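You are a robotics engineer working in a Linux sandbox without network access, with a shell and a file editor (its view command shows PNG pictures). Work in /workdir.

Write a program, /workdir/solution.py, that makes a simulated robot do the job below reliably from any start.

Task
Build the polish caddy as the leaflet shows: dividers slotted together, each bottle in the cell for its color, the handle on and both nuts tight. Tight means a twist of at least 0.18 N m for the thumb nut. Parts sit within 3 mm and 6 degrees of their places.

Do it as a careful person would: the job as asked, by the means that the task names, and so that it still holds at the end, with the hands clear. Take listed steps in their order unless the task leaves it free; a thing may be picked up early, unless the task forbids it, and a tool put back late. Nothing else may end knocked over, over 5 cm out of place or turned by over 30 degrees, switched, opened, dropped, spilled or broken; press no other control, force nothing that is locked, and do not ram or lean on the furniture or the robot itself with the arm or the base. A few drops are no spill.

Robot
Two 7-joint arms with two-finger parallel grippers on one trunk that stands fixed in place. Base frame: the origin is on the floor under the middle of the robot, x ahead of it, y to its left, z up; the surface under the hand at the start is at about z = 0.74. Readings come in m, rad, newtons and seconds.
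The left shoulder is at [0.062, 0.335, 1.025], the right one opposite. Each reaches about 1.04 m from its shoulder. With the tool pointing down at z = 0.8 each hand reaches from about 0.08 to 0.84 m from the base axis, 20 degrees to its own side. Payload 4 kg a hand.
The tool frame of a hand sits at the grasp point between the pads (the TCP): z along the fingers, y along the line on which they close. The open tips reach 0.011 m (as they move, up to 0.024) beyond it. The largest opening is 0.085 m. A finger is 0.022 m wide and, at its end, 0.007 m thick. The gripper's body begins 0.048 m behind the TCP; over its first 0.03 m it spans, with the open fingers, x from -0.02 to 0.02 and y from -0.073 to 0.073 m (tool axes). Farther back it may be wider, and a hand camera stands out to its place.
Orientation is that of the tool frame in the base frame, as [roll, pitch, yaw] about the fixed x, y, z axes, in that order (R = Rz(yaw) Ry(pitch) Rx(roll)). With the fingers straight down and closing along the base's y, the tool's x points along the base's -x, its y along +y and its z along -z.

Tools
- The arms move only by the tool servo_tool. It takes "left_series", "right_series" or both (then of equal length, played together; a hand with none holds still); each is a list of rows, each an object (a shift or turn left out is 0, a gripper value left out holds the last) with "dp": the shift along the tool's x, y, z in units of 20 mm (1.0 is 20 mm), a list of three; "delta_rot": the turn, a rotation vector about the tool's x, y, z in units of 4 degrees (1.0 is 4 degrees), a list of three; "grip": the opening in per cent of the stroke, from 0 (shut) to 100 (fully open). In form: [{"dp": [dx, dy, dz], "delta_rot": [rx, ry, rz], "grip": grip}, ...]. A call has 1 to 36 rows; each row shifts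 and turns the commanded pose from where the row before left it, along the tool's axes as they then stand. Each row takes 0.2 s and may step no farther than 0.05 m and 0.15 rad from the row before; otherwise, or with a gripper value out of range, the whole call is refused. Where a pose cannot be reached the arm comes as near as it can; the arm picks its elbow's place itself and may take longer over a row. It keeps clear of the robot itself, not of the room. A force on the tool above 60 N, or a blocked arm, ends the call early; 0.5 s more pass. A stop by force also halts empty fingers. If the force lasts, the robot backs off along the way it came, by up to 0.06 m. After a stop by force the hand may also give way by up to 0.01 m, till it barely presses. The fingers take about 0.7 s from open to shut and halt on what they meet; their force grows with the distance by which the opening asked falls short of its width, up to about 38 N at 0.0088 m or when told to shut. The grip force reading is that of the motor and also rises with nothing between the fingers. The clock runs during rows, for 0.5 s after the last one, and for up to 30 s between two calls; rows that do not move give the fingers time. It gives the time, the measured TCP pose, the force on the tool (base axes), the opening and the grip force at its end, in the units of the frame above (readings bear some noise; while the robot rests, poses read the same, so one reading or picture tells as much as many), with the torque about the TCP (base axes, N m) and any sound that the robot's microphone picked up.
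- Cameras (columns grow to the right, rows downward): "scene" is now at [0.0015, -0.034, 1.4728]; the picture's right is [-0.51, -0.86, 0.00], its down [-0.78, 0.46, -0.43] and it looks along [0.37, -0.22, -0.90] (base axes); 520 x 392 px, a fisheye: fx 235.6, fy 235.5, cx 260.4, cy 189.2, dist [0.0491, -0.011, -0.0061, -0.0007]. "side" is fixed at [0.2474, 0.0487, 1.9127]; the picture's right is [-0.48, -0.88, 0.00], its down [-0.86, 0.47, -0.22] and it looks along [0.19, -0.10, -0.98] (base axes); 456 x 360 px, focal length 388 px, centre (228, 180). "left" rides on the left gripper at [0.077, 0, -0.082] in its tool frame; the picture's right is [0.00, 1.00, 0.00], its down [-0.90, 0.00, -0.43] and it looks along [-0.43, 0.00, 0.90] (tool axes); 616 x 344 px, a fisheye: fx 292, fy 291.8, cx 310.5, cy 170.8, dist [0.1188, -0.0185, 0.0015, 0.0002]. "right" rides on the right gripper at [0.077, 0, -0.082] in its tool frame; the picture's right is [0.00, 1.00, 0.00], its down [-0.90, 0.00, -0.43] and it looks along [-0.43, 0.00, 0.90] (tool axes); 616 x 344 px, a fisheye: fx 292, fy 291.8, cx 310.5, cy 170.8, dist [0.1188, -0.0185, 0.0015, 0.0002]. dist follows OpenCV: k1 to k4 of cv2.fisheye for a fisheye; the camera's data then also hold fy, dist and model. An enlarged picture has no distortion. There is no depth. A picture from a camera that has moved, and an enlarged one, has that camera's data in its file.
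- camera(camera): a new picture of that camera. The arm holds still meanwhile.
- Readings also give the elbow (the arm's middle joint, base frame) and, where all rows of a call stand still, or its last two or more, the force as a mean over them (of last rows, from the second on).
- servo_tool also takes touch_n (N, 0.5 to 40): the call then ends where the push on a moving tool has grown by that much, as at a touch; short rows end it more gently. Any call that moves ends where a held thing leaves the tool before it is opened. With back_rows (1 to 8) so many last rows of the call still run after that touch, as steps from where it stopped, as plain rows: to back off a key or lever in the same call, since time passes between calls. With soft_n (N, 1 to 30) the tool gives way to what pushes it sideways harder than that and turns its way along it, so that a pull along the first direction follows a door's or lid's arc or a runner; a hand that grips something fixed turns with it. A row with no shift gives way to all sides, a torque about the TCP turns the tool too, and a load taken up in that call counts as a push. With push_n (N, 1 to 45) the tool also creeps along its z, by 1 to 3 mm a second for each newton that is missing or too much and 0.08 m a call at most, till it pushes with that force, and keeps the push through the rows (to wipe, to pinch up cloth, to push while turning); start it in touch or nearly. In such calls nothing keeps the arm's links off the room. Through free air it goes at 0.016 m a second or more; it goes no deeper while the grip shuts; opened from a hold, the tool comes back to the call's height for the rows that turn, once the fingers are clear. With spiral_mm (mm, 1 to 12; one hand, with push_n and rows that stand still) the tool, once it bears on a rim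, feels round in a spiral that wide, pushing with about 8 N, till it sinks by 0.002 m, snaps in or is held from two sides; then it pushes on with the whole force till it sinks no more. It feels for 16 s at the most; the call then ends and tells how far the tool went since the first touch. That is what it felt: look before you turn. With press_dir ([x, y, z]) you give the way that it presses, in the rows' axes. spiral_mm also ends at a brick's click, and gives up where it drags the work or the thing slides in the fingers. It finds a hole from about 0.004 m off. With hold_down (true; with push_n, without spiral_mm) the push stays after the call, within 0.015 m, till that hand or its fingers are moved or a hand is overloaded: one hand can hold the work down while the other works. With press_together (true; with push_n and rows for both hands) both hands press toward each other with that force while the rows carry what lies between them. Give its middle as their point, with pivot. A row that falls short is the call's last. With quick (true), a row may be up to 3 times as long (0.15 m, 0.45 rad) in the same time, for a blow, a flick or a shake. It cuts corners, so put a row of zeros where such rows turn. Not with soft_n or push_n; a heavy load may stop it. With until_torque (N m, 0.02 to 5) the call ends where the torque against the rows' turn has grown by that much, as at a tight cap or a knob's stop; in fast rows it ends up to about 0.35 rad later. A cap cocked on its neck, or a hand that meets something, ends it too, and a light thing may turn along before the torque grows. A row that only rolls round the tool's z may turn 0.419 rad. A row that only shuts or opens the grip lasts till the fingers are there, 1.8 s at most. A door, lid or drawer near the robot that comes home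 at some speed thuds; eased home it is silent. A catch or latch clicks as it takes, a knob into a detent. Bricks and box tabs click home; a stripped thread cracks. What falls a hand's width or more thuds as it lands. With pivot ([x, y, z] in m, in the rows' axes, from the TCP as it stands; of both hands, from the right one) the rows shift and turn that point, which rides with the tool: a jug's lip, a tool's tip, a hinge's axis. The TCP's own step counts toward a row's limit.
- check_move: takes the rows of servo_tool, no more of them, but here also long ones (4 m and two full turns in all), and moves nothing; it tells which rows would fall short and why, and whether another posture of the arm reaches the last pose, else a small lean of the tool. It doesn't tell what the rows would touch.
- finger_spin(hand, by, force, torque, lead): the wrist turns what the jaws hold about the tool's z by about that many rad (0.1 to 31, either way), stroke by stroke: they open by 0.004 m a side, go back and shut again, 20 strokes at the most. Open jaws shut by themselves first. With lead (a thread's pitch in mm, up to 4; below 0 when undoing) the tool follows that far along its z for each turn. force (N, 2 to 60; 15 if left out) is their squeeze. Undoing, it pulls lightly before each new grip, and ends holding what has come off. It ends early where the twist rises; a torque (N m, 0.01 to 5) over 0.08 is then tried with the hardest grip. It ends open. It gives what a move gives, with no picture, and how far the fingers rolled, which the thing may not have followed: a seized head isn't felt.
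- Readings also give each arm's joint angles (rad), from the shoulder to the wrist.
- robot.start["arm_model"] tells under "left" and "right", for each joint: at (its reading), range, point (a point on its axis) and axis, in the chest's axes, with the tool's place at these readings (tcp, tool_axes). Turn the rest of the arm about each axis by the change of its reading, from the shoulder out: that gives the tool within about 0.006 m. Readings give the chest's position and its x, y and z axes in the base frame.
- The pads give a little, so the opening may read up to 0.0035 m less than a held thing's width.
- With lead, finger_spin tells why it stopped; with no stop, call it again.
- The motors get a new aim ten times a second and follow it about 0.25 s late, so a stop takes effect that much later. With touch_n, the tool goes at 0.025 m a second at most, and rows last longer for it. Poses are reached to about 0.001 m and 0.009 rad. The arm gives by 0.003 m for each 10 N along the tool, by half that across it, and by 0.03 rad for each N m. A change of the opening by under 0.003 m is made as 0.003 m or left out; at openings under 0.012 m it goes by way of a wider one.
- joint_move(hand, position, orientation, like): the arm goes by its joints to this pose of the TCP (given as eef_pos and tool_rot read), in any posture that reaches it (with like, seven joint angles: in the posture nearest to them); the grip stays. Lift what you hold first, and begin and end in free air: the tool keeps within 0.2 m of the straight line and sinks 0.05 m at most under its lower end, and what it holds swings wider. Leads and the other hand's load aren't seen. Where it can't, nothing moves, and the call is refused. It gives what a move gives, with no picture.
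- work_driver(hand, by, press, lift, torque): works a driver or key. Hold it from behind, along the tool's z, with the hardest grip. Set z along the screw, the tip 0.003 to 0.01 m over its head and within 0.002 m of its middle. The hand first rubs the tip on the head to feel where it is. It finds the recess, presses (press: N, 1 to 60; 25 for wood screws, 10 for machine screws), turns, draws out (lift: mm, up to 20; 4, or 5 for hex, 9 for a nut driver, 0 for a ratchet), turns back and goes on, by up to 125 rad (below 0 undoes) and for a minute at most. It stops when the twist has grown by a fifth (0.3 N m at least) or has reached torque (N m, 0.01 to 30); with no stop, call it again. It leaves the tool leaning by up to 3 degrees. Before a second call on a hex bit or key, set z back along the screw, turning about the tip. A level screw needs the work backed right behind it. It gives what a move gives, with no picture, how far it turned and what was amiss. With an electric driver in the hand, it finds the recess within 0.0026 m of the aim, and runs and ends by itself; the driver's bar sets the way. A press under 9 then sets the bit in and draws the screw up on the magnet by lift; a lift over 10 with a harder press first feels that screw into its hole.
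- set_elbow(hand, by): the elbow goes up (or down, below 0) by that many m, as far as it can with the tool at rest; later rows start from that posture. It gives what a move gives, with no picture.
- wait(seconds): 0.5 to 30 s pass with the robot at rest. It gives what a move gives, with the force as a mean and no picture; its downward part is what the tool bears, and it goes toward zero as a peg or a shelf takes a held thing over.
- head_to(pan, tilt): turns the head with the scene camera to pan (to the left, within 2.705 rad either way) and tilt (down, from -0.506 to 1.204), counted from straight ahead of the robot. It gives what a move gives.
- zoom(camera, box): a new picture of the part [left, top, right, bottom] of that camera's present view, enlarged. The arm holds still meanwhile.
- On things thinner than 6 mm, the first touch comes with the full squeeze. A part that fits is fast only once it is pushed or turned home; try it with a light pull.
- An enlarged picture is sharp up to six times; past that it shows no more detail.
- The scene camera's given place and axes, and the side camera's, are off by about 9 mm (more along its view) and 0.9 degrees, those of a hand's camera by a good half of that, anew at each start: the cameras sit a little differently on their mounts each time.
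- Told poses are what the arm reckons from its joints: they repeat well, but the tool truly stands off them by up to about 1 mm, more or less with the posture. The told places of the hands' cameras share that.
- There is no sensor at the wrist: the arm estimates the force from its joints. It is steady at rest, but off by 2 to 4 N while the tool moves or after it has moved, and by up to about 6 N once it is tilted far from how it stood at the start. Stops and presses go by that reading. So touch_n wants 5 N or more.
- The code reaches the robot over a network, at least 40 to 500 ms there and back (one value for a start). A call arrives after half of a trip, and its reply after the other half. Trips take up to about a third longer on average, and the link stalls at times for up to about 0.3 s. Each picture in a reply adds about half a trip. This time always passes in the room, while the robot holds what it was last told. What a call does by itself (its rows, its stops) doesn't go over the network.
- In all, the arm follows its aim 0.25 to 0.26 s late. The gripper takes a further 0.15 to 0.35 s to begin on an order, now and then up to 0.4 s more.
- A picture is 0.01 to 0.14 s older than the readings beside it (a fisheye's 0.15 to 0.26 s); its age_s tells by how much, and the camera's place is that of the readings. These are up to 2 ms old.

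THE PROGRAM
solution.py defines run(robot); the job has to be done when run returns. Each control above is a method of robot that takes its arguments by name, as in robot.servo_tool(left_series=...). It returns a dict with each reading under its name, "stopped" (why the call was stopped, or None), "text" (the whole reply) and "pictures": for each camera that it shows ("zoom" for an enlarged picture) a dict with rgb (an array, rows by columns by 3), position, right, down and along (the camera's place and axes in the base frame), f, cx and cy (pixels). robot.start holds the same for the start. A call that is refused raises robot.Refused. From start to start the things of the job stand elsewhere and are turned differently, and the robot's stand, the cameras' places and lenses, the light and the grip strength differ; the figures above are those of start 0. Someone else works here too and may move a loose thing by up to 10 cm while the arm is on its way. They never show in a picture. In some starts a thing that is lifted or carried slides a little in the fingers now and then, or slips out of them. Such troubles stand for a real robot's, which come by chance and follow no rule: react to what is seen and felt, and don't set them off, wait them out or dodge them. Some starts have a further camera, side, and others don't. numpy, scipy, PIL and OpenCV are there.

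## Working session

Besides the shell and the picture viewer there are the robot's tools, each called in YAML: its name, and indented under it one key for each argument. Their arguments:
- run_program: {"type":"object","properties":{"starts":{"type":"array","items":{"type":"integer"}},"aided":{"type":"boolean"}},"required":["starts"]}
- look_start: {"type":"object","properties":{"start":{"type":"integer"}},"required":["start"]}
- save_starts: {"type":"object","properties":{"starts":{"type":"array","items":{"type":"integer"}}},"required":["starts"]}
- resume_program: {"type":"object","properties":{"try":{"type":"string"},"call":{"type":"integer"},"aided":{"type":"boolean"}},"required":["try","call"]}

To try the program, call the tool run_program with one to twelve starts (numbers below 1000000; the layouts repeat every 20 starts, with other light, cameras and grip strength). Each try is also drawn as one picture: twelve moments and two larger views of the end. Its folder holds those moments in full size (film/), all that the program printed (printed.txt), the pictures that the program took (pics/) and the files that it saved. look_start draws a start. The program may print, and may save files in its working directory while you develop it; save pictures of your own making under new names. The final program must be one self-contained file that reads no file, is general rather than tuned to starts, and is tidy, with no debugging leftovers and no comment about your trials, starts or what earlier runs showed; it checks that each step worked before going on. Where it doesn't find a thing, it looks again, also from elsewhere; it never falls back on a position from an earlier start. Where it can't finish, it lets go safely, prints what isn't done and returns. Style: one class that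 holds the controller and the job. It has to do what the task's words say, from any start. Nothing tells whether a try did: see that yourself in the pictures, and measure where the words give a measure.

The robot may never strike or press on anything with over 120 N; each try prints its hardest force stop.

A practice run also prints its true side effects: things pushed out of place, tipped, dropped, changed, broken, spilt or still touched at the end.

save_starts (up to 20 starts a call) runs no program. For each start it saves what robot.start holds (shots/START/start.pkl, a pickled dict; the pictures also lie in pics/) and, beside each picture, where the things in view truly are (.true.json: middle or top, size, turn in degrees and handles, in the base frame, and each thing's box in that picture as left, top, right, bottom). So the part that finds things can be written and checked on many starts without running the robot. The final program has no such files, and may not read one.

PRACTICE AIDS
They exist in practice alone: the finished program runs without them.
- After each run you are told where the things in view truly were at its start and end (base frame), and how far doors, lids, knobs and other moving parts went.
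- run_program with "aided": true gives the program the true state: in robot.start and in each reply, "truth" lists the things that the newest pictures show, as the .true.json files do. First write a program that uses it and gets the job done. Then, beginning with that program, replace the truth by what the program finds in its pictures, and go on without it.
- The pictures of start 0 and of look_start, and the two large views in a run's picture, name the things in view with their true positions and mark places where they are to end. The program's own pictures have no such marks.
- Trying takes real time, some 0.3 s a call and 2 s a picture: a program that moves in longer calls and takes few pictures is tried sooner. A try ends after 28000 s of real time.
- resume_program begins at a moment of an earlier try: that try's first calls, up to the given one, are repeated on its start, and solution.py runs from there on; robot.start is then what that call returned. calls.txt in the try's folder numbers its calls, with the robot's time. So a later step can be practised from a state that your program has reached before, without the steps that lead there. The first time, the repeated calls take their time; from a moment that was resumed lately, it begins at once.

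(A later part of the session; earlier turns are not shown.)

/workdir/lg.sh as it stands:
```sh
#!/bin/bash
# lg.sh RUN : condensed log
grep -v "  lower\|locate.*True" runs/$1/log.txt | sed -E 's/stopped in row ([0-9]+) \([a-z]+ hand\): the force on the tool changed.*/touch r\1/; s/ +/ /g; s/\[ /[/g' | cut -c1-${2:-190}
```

```bash
cd /workdir && ls runs/ | tail -12 && ./lg.sh 027_start5 170 | grep -v "confirm .* True" | sed -n 1,230p
```

```text
026_start4
026_start5
026_start6
026_start7
026_start8
026_start9
027_start0
027_start1
027_start2
027_start4
027_start5
027_start6
 rest left [-8. 28. -38. 83. 17. 75. 149.] [-33. 19. 21. 78. -31. 105. -49.]
 rest right [-18. 15. -51. 85. 12. 85. 147.] [-39. 20. 12. 77. -27. 102. -53.]
 rest right [27. 38. -44. 70. 26. 81. 54.] [-44. 20. 5. 77. -25. 101. -54.]
calibrate True (413.5,10.5,-0.0,89.3) [0.44 0.23 -1.17 -0.13 -0.3 -0.14] [0.33 -4.24 -12.65 -0.19 0.7 -0.09] [1.95 13.07 0.12 -0.93 -0. 0.07]
 lettering left 89 0.019
 lettering scene -91 0.110
SURVEY 83.8 (413.5,10.5,-0.0,-90.7) (460.6,353.6,-0.0,-92.6)
PLAN #50 t84 long divider at (510.5,351.8,8.0,-92.5) left g4/9 w3 lean 0 effort 2.9 
 #60 pick True 0.0029
 [4] #67 gauge ok base 0.85/952 [0.22 -0.3 -0.19 0.03] body 0.91/280 [0.57 0.17 1.81 0.42 0.56 0.31] rel [0.17 0.68 61.79 0.12 -0.54 -0.65]
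 [5] #74 gauge ok base 0.83/1020 [0.08 -0.3 -0.22 0.07] body 0.91/286 [0.17 -0.02 -0.16 -0.05 0.22 0.07] rel [0.72 0.31 33.28 -0.25 -0.19 -0.1 ]
 [6] #84 gauge ok base 0.81/1031 [-0.04 0.32 0.07 -0.02] body 0.89/236 [0.05 0.01 -0.33 0.11 -0.02 0.27] rel [-0.16 0.53 19.93 0.34 -0.24 -0.07]
 #85 t167 left z57.3 hd-90 w3.1 F[0.5, 1.2, 1.6] T[-0.34, -0.02, 0.05] touch r6
 #86 t168 left z57.3 hd-90 w3.1 F[0.8, 1.2, 1.1] T[-0.31, -0.12, 0.01] touch r1
 #86 insert True height -0.8
 TRUTH 87 long divider [0.413, 0.011, 0.773] 89.0 0
 [7] #92 gauge ok base 0.84/1180 [-0.41 -0.21 -0.23 -0.06] body 0.53/370 [-0.75 -0.15 -0.6 0.84 0.07 -0.02] rel [-0.38 0.1 -0.37 0.65 -0.13 0.03]
 sits True
DONE long divider
PLAN #101 t187 short divider 1 at (458.0,295.8,8.0,-92.6) left g13/18 w3 lean 0 effort 4.7 
 #111 pick True 0.0029
 TRAVEL left False [-175.36 154.06 -31.06 0.11 0.29 0.06] [51. 77. -13. 1. 13. 102. 41.]
INJECT short divider 1 table (520.3,-208.4,93.5,-92.4)
 TRUTH 116 short divider [0.524, -0.211, 0.742] -66.0 90
 #118 LOST short divider 1 (519.7,-209.0,132.8,-92.4)
 [11] #127 confirm handle's stand False 0.07/980 moved [-0. -0. -0.]
 locate handle's stand False 
 [12] #130 inspect (508.0,-220.2,1.8,116.8) -> (505.5,-219.2,2.5,113.8) tilt 90 match 0.81 merit 1.51
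 [13] #133 inspect (521.5,76.6,76.0,98.1) -> (506.2,49.9,35.7,95.3) tilt 32 match 0.29 merit 0.51
 [14] #136 inspect (458.0,295.8,8.0,-92.6) -> (460.9,298.5,-4.3,-92.8) tilt 9 match 0.88 merit 0.57
 rummage short divider 1 True (505.5,-219.2,1.5,113.8) tilt 90 on None 42s
PLAN #136 t241 short divider 1 at (505.5,-219.2,1.5,113.8) right g102/18 w38 lean 0 effort 64.4 stop (562.6,-437.7,11.5,-66.2) tilt 90 2s
 #147 pick True 0.038
 TRUTH 152 short divider [0.581, -0.43, 0.741] -66.0 90
 [18] #162 confirm handle's stand False 0.08/978 moved [-0. -0. -0.]
 locate handle's stand False 
 [19] #165 inspect (564.8,-440.2,1.8,117.0) -> (562.9,-438.6,2.2,113.6) tilt 89 match 0.81 merit 1.54
 [20] #168 inspect (540.6,-406.8,32.9,53.1) -> (563.0,-438.6,2.3,113.6) tilt 89 match 0.79 merit 1.51
 [21] #171 inspect (505.5,-219.2,1.5,113.8) -> (527.7,-140.8,52.5,107.9) tilt 138 match 0.36 merit 0.32
 rummage short divider 1 True (562.9,-438.6,1.5,113.6) tilt 90 on None 39s
PLAN #171 t311 short divider 1 at (562.9,-438.6,1.5,113.6) right g105/18 w38 lean 0 effort 35.0 handover (444.0,-14.6,260.8,0.0) tilt 45 2s
 #182 pick True 0.038
 [25] #190 sees True 0.59/289 [-0.68 0.46 -0.76 0.39 0.13 0.48]
 [26] #195 sees True 0.71/289 [-0.13 -0.02 0.3 -0.06 -0.08 -0.07]
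 rest right [-25. 23. -46. 92. -31. 61. -3.] [-52. 20. -10. 78. -22. 98. -59.]
 #202 pick True 0.0029
 [27] #209 confirm handle's stand False 0.07/948 moved [-0. -0. -0.]
 locate handle's stand False 
PLAN #209 t403 short divider 1 at (399.6,484.2,335.3,100.7) left g4/18 w3 lean 33 effort 3.2 
 [29] #215 gauge ok base 0.77/1092 [0.6 -0.65 0.27 -0.01] body 0.75/176 [-0.02 0.26 -1.38 0.38 0.12 0.17] rel [1.14 1.23 64.62 0.44 0.08 0.03]
 #216 t424 left z99.8 hd-1 w2.9 F[2.2, 0.4, 0.4] T[-0.09, 0.36, 0.27] touch r6
 [30] #223 gauge ok base 0.77/929 [0.27 -0.03 0.43 -0.01] body 0.64/187 [-0.01 0.09 -0.68 -0.19 -0.24 -0.03] rel [-0.25 0.37 33.38 0.27 0.34 0.08]
 [31] #237 gauge ok base 0.74/905 [0.03 0.01 0.68 -0.04] body 0.56/190 [-0.04 0. 0.93 0.01 0.3 -0.04] rel [-0.17 0.24 19.39 -0.02 -0.29 0.28]
 #238 t447 left z62.3 hd-1 w2.9 F[1.9, 0.2, 0.6] T[0.04, 0.26, 0.35] touch r4
 #239 t449 left z62.1 hd-1 w2.9 F[0.9, -0.2, 0.3] T[0.23, 0.18, 0.27] touch r3
 #239 insert False height 6.4
 [32] #244 gauge ok base 0.74/1088 [-0.4 0.12 0.11 0.07] body 0.71/179 [0.18 -0.01 -0.46 -0.07 -1.3 -0. ] rel [-0.13 0.64 63.37 -0.04 1.59 0.32]
 [33] #251 gauge ok base 0.73/973 [0.1 0.05 0.68 -0.02] body 0.67/195 [-0. 0.01 -0.97 -0.22 -0.05 0. ] rel [-0.84 0.41 33.2 0.09 0.15 -0.28]
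 [34] #261 gauge ok base 0.74/900 [0.42 -0.07 0.66 0. ] body 0.66/194 [0.13 -0.04 1.02 0.2 0.24 0.01] rel [0.45 -0.04 19.16 0.2 -0.58 0.22]
 #262 t474 left z62.3 hd-1 w2.9 F[1.1, 0.2, 1.0] T[0.04, -0.01, 0.24] touch r5
 #263 t475 left z62.1 hd-1 w3.1 F[0.3, 2.0, 0.2] T[-0.14, -0.13, 0.16] touch r3
 #263 insert False height 6.7
 [35] #268 gauge ok base 0.69/1186 [-0.31 -0.32 0.1 -0.06] body 0.72/177 [0.01 -0. -0.24 -0.1 -0.57 -0.05] rel [-0.64 0.27 64.33 -0.21 0.56 0.21]
 [36] #275 gauge ok base 0.71/955 [-0.1 0.56 0.47 0.1 ] body 0.69/196 [0.26 0.07 -0.18 -0. -0.01 -0.04] rel [0.3 0.05 32.18 -0.05 0.14 -0.13]
 [37] #285 gauge ok base 0.77/1086 [0.19 -0.24 0.91 -0.04] body 0.61/197 [-0.04 -0.08 0.04 -0.07 0.14 0.04] rel [0.96 0.36 19.53 -0.21 -0.47 -0.36]
 #286 t501 left z62.3 hd-1 w2.9 F[-0.3, 1.4, 1.7] T[-0.2, -0.15, 0.24] touch r5
 #287 t502 left z62.0 hd-1 w3.1 F[1.3, 0.4, -0.8] T[0.08, 0.09, 0.25] touch r2
 #287 insert False height 7.0
 [38] #292 gauge ok base 0.73/1190 [-0.59 -0.76 -0.62 -0.07] body 0.73/180 [-0.13 -0.04 0.35 0.17 -1.3 -0.02] rel [-0.93 -0.48 63.84 0.25 0.92 0.26]
 [39] #299 gauge ok base 0.64/1036 [0.65 0.51 0.28 -0. ] body 0.67/190 [0.02 -0.02 -0.38 -0.01 0.34 0.04] rel [-0.1 -0.28 32.42 -0.41 0.01 -0.32]
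 [40] #307 gauge ok base 0.78/1089 [-0.03 0.29 0.87 0.15] body 0.62/200 [0.1 0.05 0.17 0.05 0.21 -0.02] rel [0.34 -0.18 20.06 -0.02 -0.06 0.19]
 #308 t526 left z61.9 hd-0 w2.9 F[1.3, 0.9, 1.9] T[-0.09, 0.09, 0.34] touch r5
 #309 t527 left z61.8 hd-0 w2.9 F[1.1, 1.4, 0.5] T[-0.23, 0.07, 0.28] touch r2
 #309 insert False height 6.7
 [41] #314 gauge ok base 0.75/1170 [-0.37 -0.84 -0.89 -0.14] body 0.73/176 [-0.11 0.05 0.17 -0.24 -0.81 -0.01] rel [-0.22 -0.85 64.87 -0.39 0.03 0.33]
 [42] #321 gauge ok base 0.66/1048 [-0.08 -0.03 -0.54 -0.02] body 0.66/191 [0.03 -0.14 -0.18 0.11 0.14 0.14] rel [-0.46 0.15 33.33 0.09 -0.05 -0.06]
 [43] #331 gauge ok base 0.74/922 [0.49 0.79 0.55 0.09] body 0.60/189 [0.05 0.13 -0.13 -0.02 0.33 -0.11] rel [-0.3 0.54 19.37 0.05 0.27 -0.04]
 #332 t552 left z62.0 hd-1 w2.9 F[1.3, 0.7, 1.8] T[-0.01, 0.13, 0.14] touch r5
 #333 t554 left z62.1 hd-1 w2.9 F[1.9, 0.0, 1.1] T[-0.07, 0.12, 0.14] touch r3
 #333 insert False height 7.2
 [44] #338 gauge ok base 0.75/1162 [-0.74 -0.74 -0.95 -0.03] body 0.71/178 [0.03 -0.02 0.32 0.12 -0.91 0.08] rel [-0.62 0.42 64.14 0.13 -0.01 -0.08]
 [45] #345 gauge ok base 0.71/1028 [0.11 0.05 -0.64 -0.02] body 0.64/193 [-0.08 -0.08 -0.24 0.3 0.26 0.1 ] rel [-1.22 -0.05 33.02 0.49 -0.4 -0.14]
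 #355 t578 left z79.3 hd-1 w2.9 F[0.5, 0.4, 0.2] T[-0.02, -0.1, 0.3] touch r2
 [46] #359 gauge ok base 0.70/1022 [-0.05 -0.18 -0.76 0.01] body 0.65/209 [0.06 0.09 -0.01 0.25 -0.34 -0.07] rel [-0.95 0.21 24.63 0.23 0.36 0.08]
 #359 insert False height 23.9
 [47] #364 gauge ok base 0.76/1173 [-0.01 -0.04 -0.91 0. ] body 0.73/179 [-0.02 0.06 0.15 -0.42 -0.27 -0.05] rel [-1.69 0.14 64.35 -0.27 0.71 0.09]
 [48] #371 gauge ok base 0.64/1033 [0.26 0.26 -0.39 0.04] body 0.66/199 [0.08 -0.06 -0.22 0.24 0.24 0.06] rel [0.82 -0.14 32.7 0.42 0.14 -0.42]
 [49] #381 gauge ok base 0.74/984 [-0.36 -0.15 -0.81 -0.03] body 0.59/194 [-0.62 -0.03 -0.15 -0.19 2.76 0.04] rel [1.54 -0.75 23.15 -0.31 -3.55 0.01]
 #381 insert False height 22.3
 [50] #389 confirm handle's stand False 0.03/942 moved [-0. -0. -0.]
 locate handle's stand False 
PLAN #389 t614 short divider 1 at (399.7,485.0,335.2,100.7) left g4/18 w3 lean 33 effort 3.2 
 [52] #395 gauge ok base 0.74/1094 [0.75 -0.66 0.35 -0.01] body 0.76/177 [0.26 0.04 -0.71 -0.08 -0.01 -0.07] rel [0.98 0.51 64.17 -0.06 0.5 -0.09]
 [53] #402 gauge ok base 0.72/927 [-0.02 0.04 0.69 -0.11] body 0.69/189 [0.06 0.06 -0.68 -0.12 -0.06 -0.02] rel [-0.53 -0.05 33.33 -0.22 0.07 -0.08]
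 [54] #416 gauge ok base 0.74/903 [0.11 -0.19 0.54 0.01] body 0.67/187 [-0.02 -0.01 1.03 0.15 0.24 -0.03] rel [0.28 0.47 18.86 0.44 -0.04 0.06]
 #417 t657 left z61.7 hd-1 w2.9 F[0.6, 1.4, 1.3] T[-0.17, 0.28, 0.27] touch r5
 #418 t658 left z61.7 hd-1 w2.9 F[0.7, 0.3, 1.1] T[-0.01, 0.09, 0.21] touch r2
 #418 insert False height 7.3
 [55] #423 gauge ok base 0.74/1089 [0.17 0.07 0.36 0.02] body 0.75/177 [0.05 -0.02 -0.23 0.09 -0.46 0.05] rel [0.78 0.04 63.76 0.29 0.34 -0.01]
 [56] #430 gauge ok base 0.73/965 [-0.15 -0.07 0.67 -0.05] body 0.69/185 [0. -0. -0.71 0.04 -0.03 0.01] rel [-0.23 -0.24 33.73 -0.15 0.04 -0.04]
 [57] #440 gauge ok base 0.74/898 [0.2 -0.03 0.5 0.08] body 0.66/188 [0.06 0.05 0.35 -0.21 -0.01 -0.05] rel [-0.14 -0.24 19.09 -0.37 -0.06 0.05]
 #441 t683 left z61.7 hd-1 w2.9 F[1.3, 1.3, 1.7] T[-0.34, -0.11, 0.1] touch r4
 #442 t685 left z61.4 hd-1 w2.9 F[0.9, 1.1, 1.8] T[-0.36, -0.01, 0.14] touch r2
 #442 insert False height 7.6
 [58] #447 gauge ok base 0.74/1194 [-0.75 -0.91 -0.58 -0.14] body 0.74/178 [-0.09 -0.05 0.86 0.17 -0.2 0.01] rel [-1.12 -0.42 63.95 0.24 -0.44 0.09]
 [59] #454 gauge ok base 0.70/938 [0.58 0.83 0.51 0.16] body 0.67/201 [0.26 -0.07 -0.43 0.24 0.38 0.08] rel [0.88 0.29 32.14 0.42 0.43 -0.39]
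 [60] #462 gauge ok base 0.74/897 [-0.13 0.28 0.5 0.04] body 0.65/187 [-0.4 0.03 -0.1 -0.41 2.37 -0.03] rel [1.5 -0.45 22.88 -0.54 -2.8 0.19]
 #462 insert False height 23.4
 [61] #467 gauge ok base 0.74/1089 [0.01 -0.23 0.17 -0.07] body 0.73/178 [-0.03 0.03 0.06 -0.08 -0.43 0. ] rel [1.49 -0.43 62.39 -0.65 -1.87 0.13]
 [62] #474 gauge ok base 0.70/934 [-0.35 0.05 0.32 -0.02] body 0.69/187 [-0.05 -0.08 0.06 0.02 -0.09 0.1 ] rel [-0.34 -0.36 32.88 0.06 -0.07 -0.46]
 [63] #488 gauge ok base 0.73/903 [0.38 0. 0.5 0.02] body 0.63/191 [0.11 0.03 0.04 0.08 -0.17 -0.05] rel [0.04 0.14 19.53 0.11 0.08 0.08]
 #489 t735 left z61.3 hd-0 w2.9 F[0.2, 0.5, 1.6] T[-0.14, -0.19, 0.11] touch r5
 #490 t736 left z61.2 hd-0 w2.9 F[0.9, 1.2, 0.2] T[-0.29, 0.13, 0.08] touch r3
 #490 insert False height 6.8
 [64] #495 gauge ok base 0.75/1100 [-0.15 0.04 0.38 0.01] body 0.73/178 [-0.12 0.01 -0.27 -0.08 -0.56 -0.04] rel [-0.34 -0.01 63.73 0.02 0.68 0.11]
 [65] #502 gauge ok base 0.72/933 [0.1 0.02 0.72 -0.03] body 0.67/189 [0.12 0.03 -0.84 -0.18 -0.09 0. ] rel [-0.3 0.18 33.72 -0.18 0.25 0.14]
 [66] #516 gauge ok base 0.73/905 [-0.08 -0.11 0.37 0.02] body 0.64/186 [-0.01 0.04 1.02 0.09 0.22 -0.02] rel [-0.17 0.3 19.11 -0.05 -0.14 0.25]
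 #517 t766 left z61.4 hd-0 w2.9 F[0.6, -0.6, 1.2] T[0.13, -0.12, 0.25] touch r5
 #518 t767 left z61.4 hd-0 w2.9 F[-0.1, -0.5, 1.4] T[-0.02, -0.25, 0.29] touch r2
 #518 insert False height 7.2
 [67] #523 gauge ok base 0.75/1092 [0.28 0.2 0.31 0.06] body 0.74/179 [-0. -0.09 -0.03 0.16 -0.43 0.01] rel [0.02 0.28 63.6 0.04 0.35 -0.22]
 [68] #530 gauge ok base 0.72/927 [0.04 -0.07 0.7 0.01] body 0.67/192 [0.07 0. -0.99 -0.08 -0.04 0.01] rel [-1.08 0.18 33.88 0.02 -0.06 0.28]
 #534 t786 left z79.0 hd-0 w2.9 F[0.1, 0.7, 3.5] T[0.0, 0.11, 0.2] touch r2
 [69] #538 gauge ok base 0.74/918 [-0.33 -0.11 0.47 -0.01] body 0.67/211 [-0.03 0.11 0.02 -0.08 -0.37 -0.08] rel [-1.02 -0.29 25.06 -0.53 0.38 0.36]
 #538 insert False height 25.6
 [70] #543 gauge ok base 0.74/1088 [-0.25 0.01 0.25 0.01] body 0.75/180 [-0.08 -0.12 0.87 0.38 0.21 0.04] rel [-1.2 0.13 63.04 -0.19 0.2 0.32]
 [71] #550 gauge ok base 0.72/927 [0.54 0.12 0.66 -0.01] body 0.68/204 [0.16 0.05 -0.73 -0.28 -0.12 -0.01] rel [1.44 0.41 33.19 0. -0.31 -0.18]
 #556 t809 left z78.3 hd-0 w2.9 F[0.7, 0.2, 0.2] T[-0.14, 0.04, 0.29] touch r2
 [72] #561 gauge ok base 0.73/903 [-0.21 -0.32 0.47 0.01] body 0.63/206 [-0.3 -0.04 0.98 0. 3.45 0.03] rel [2.49 -0.02 22.35 -0.02 -3.53 -0.1 ]
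 #561 insert False height 22.9
 [73] #569 confirm handle's stand False 0.03/931 moved [-0. -0. -0.]
 locate handle's stand False 
 ASIDE
PLAN #569 t822 short divider 1 at (401.6,487.4,338.0,99.9) NONE
 #569 DOUBT
 [75] #574 confirm handle's stand False 0.03/931 moved [-0. -0. -0.]
 locate handle's stand False 
 ASIDE
PLAN #574 t822 short divider 1 at (401.6,487.4,338.0,99.9) NONE
 #574 DOUBT
 [77] #579 confirm handle's stand False 0.03/932 moved [-0. -0. -0.]
 locate handle's stand False 
 ASIDE
PLAN #579 t822 short divider 1 at (401.6,487.4,338.0,99.9) NONE
 #579 DOUBT
 [79] #584 confirm handle's stand False 0.03/931 moved [-0. -0. -0.]
 locate handle's stand False 
 ASIDE
PLAN #584 t822 short divider 1 at (401.6,487.4,338.0,99.9) NONE
 #584 DOUBT
 [81] #589 confirm handle's stand False 0.03/931 moved [-0. -0. -0.]
 locate handle's stand False 
 ASIDE
PLAN #589 t822 short divider 1 at (401.6,487.4,338.0,99.9) NONE
 #589 DOUBT
 [83] #594 confirm handle's stand False 0.03/928 moved [-0. -0. -0.]
 locate handle's stand False 
 ASIDE
PLAN #594 t822 short divider 1 at (401.6,487.4,338.0,99.9) NONE
 #594 DOUBT
 [85] #599 confirm handle's stand False 0.03/931 moved [-0. -0. -0.]
 locate handle's stand False 
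 ASIDE
PLAN #599 t822 short divider 1 at (401.6,487.4,338.0,99.9) NONE
 #599 DOUBT
GAVEUP short divider 1 the short divider 1 does not go into its place
 ASIDE
PLAN #599 t822 short divider 1 at (401.6,487.4,338.0,99.9) NONE
 #599 DOUBT
 ASIDE
PLAN #599 t822 short divider 1 at (401.6,487.4,338.0,99.9) NONE
 #599 DOUBT
 ASIDE
PLAN #599 t822 short divider 1 at (401.6,487.4,338.0,99.9) NONE
 #599 DOUBT
 [87] #604 confirm handle's stand False 0.03/931 moved [-0. -0. -0.]
 locate handle's stand False 
 ASIDE
PLAN #604 t822 short divider 2 at (463.3,412.1,8.0,-92.6) right g7/18 w3 lean 30 effort 209.2 stop (540.0,-510.0,10.0,-92.6) tilt 0 2s
 [89] #611 sees True 0.95/256 [1.67 -0.4 -0.44 -1.03 0.26 0.12]
 [90] #616 sees True 0.96/241 [0.14 0.45 0.36 1.12 0.05 0.04]
 TRUTH 620 short divider [0.361, 0.395, 0.741] 94.0 90
 TRUTH 623 short divider [0.408, 0.293, 0.767] -92.0 0
 #623 pick True 0.0029
INJECT short divider 2 here (469.5,410.0,75.7,87.7)
 TRUTH 629 short divider [0.442, 0.401, 0.756] -92.0 109
 #630 LOST short divider 2 (469.4,409.7,115.1,87.6)
 [91] #638 confirm handle's stand False 0.04/965 moved [-0. -0. -0.]
 [92] #638 confirm short divider 1 False 0.01/19 moved [0. -0. -0.]
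 locate handle's stand False 
 [93] #641 inspect (380.9,399.9,1.3,-78.0) -> (342.5,394.3,1.8,-86.4) tilt 90 match 0.79 merit 1.36
 [94] #644 inspect (482.9,411.6,25.0,119.7) -> (479.8,416.0,22.0,128.7) tilt 94 match 0.19 merit 0.46
 [95] #647 inspect (401.6,487.4,338.0,99.9) -> (403.9,571.7,323.2,-107.7) tilt 21 match 0.34 merit -0.67
 rummage short divider 1 True (342.5,394.3,1.5,-86.4) tilt 90 on None 51s
 [96] #650 inspect (379.2,399.7,3.8,-80.1) -> (380.6,397.3,1.7,-86.6) tilt 88 match 0.76 merit 0.94
 [97] #653 inspect (477.9,413.0,22.9,127.7) -> (456.4,375.1,15.8,157.9) tilt 77 match 0.23 merit 0.48
 [98] #656 inspect (463.3,412.1,8.0,-92.6) -> (464.3,410.5,11.4,-92.0) tilt 4 match 0.55 merit 0.50
 rummage short divider 2 True (380.6,397.3,1.5,-86.6) tilt 90 on None 46s
PLAN #656 t960 short divider 2 at (380.6,397.3,1.5,-86.6) NONE
 #656 DOUBT
 [100] #661 confirm handle's stand False 0.04/965 moved [-0. -0. -0.]
 locate handle's stand False 
 [101] #664 inspect (989.0,502.6,48.0,-98.6) -> (974.2,541.8,44.8,-116.8) tilt 98 match 0.00 merit 0.00
 [102] #667 inspect (883.9,349.3,45.0,84.9) -> (883.9,349.3,45.0,84.9) tilt 122 match 0.00 merit 0.00
 [103] #670 inspect (380.6,397.3,1.5,-86.6) -> (380.6,397.3,1.7,-86.6) tilt 87 match 0.77 merit 0.57
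 rummage short divider 2 False (380.6,397.3,1.5,-86.6) tilt 90 on None 24s
 [104] #678 inspect (499.8,-694.5,28.5,-95.4) -> (458.4,-683.3,16.5,-83.3) tilt 41 match 0.07 merit 0.02
 [105] #681 inspect (490.8,-764.3,24.7,-161.3) -> (435.4,-709.3,11.6,-88.8) tilt 42 match 0.01 merit -0.03
 [106] #684 inspect (380.6,397.3,1.5,-86.6) -> (411.0,368.3,55.3,88.9) tilt 164 match 0.55 merit 0.53
 rummage short divider 2 False (380.6,397.3,1.5,-86.6) tilt 90 on None 20s
 [107] #692 inspect (564.0,-139.2,38.4,92.8) -> (528.2,-56.0,19.3,-80.6) tilt 31 match 0.33 merit 0.29
 [108] #695 inspect (594.6,-77.3,41.8,-88.8) -> (584.1,-96.0,8.0,-86.8) tilt 36 match 0.37 merit 0.16
 [109] #698 inspect (380.6,397.3,1.5,-86.6) -> (410.1,331.8,42.6,-92.6) tilt 161 match 0.53 merit 0.51
 rummage short divider 2 False (380.6,397.3,1.5,-86.6) tilt 90 on None 24s
 [110] #706 inspect (576.1,-132.1,38.0,119.9) -> (560.2,-121.3,43.0,80.0) tilt 148 match 0.18 merit 0.11
 [111] #709 inspect (423.9,-14.8,74.9,-175.3) -> (417.8,-42.5,16.1,-87.9) tilt 9 match 0.51 merit 0.41
 [112] #712 inspect (380.6,397.3,1.5,-86.6) -> (421.3,379.5,19.1,-93.3) tilt 25 match 0.61 merit 0.58
 rummage short divider 2 False (380.6,397.3,1.5,-86.6) tilt 90 on None 25s
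 [113] #720 inspect (528.5,126.6,27.9,91.8) -> (535.3,81.4,30.9,-73.5) tilt 135 match 0.18 merit 0.09
 [114] #723 inspect (505.4,74.7,141.1,-93.2) -> (406.9,137.7,63.3,-68.0) tilt 45 match 0.40 merit 0.40
 [115] #726 inspect (380.6,397.3,1.5,-86.6) -> (380.4,397.1,2.8,-86.7) tilt 89 match 0.78 merit 0.63
 rummage short divider 2 True (380.4,397.1,1.5,-86.7) tilt 90 on None 27s
PLAN #726 t1126 short divider 2 at (380.4,397.1,1.5,-86.7) NONE
 #726 DOUBT
 [117] #731 confirm handle's stand False 0.03/997 moved [-0. -0. -0.]
 locate handle's stand False 
 [118] #734 inspect (416.4,420.6,48.8,88.0) -> (410.8,355.5,45.1,-91.2) tilt 163 match 0.52 merit 0.50
 [119] #737 inspect (434.6,485.5,38.5,73.7) -> (421.9,385.2,18.2,-94.4) tilt 28 match 0.66 merit 0.63
 [120] #740 inspect (380.4,397.1,1.5,-86.7) -> (380.4,396.7,2.7,-86.6) tilt 90 match 0.72 merit 0.56
 rummage short divider 2 True (421.9,385.2,18.2,-94.4) tilt 28 on rack 31s
```

```bash
cd /workdir && ls runs/027_start5 | head -60 && cat mos.py
```

```text
001_over.jpg
002.pkl
002_confirm_rack.jpg
003.pkl
003_confirm_rack.jpg
004.pkl
004_gauge_long_divider.jpg
005.pkl
005_gauge_long_divider.jpg
006.pkl
006_gauge_long_divider.jpg
007.pkl
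007_gauge_long_divider.jpg
008_over.jpg
009.pkl
009_confirm_rack.jpg
010.pkl
010_confirm_rack.jpg
011.pkl
011_confirm_handle's_stand.jpg
012_inspect_short_divider_1.jpg
013_inspect_short_divider_1.jpg
014_inspect_short_divider_1.jpg
015_over.jpg
016.pkl
016_confirm_short_divider_1.jpg
017.pkl
017_confirm_short_divider_1.jpg
018.pkl
018_confirm_handle's_stand.jpg
019_inspect_short_divider_1.jpg
020_inspect_short_divider_1.jpg
021_inspect_short_divider_1.jpg
022_over.jpg
023.pkl
023_confirm_short_divider_1.jpg
024.pkl
024_confirm_short_divider_1.jpg
025_sees_short_divider_1.jpg
026_sees_short_divider_1.jpg
027.pkl
027_confirm_handle's_stand.jpg
028_over.jpg
029.pkl
029_gauge_short_divider_1.jpg
030.pkl
030_gauge_short_divider_1.jpg
031.pkl
031_gauge_short_divider_1.jpg
032.pkl
032_gauge_short_divider_1.jpg
033.pkl
033_gauge_short_divider_1.jpg
034.pkl
034_gauge_short_divider_1.jpg
035.pkl
035_gauge_short_divider_1.jpg
036.pkl
036_gauge_short_divider_1.jpg
037.pkl
import sys,cv2,numpy as np
def mosaic(files,out,cols=2,scale=1.0,label=True):
    ims=[cv2.imread(f) if isinstance(f,str) else f for f in files]
    ims=[cv2.resize(i,None,fx=scale,fy=scale,interpolation=cv2.INTER_CUBIC if scale>1 else cv2.INTER_AREA) for i in ims]
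    h=max(i.shape[0] for i in ims); w=max(i.shape[1] for i in ims)
    rows=(len(ims)+cols-1)//cols
    M=np.zeros((rows*h,cols*w,3),np.uint8)
    for k,i in enumerate(ims):
        i=i.copy()
        if label and isinstance(files[k],str): cv2.putText(i,files[k].split('/')[-1][:-4],(2,12),0,0.45,(0,0,255),1)
        M[k//cols*h:k//cols*h+i.shape[0],k%cols*w:k%cols*w+i.shape[1]]=i
    cv2.imwrite(out,M)
if __name__=='__main__':
    mosaic(sys.argv[4:],sys.argv[1],int(sys.argv[2]),float(sys.argv[3]))
```

```bash
cd /workdir && R=runs/027_start5; python3 mos.py v/a.jpg 1 0.75 $R/008_over.jpg $R/015_over.jpg; python3 mos.py v/b.jpg 1 1.0 $R/031_gauge_short_divider_1.jpg $R/032_gauge_short_divider_1.jpg $R/026_sees_short_divider_1.jpg; ls $R/pics | sed -n 1,5p; ls $R/pics | wc -l
```

```text
000_left.json
000_left.png
000_right.json
000_right.png
000_scene.json
2884
```

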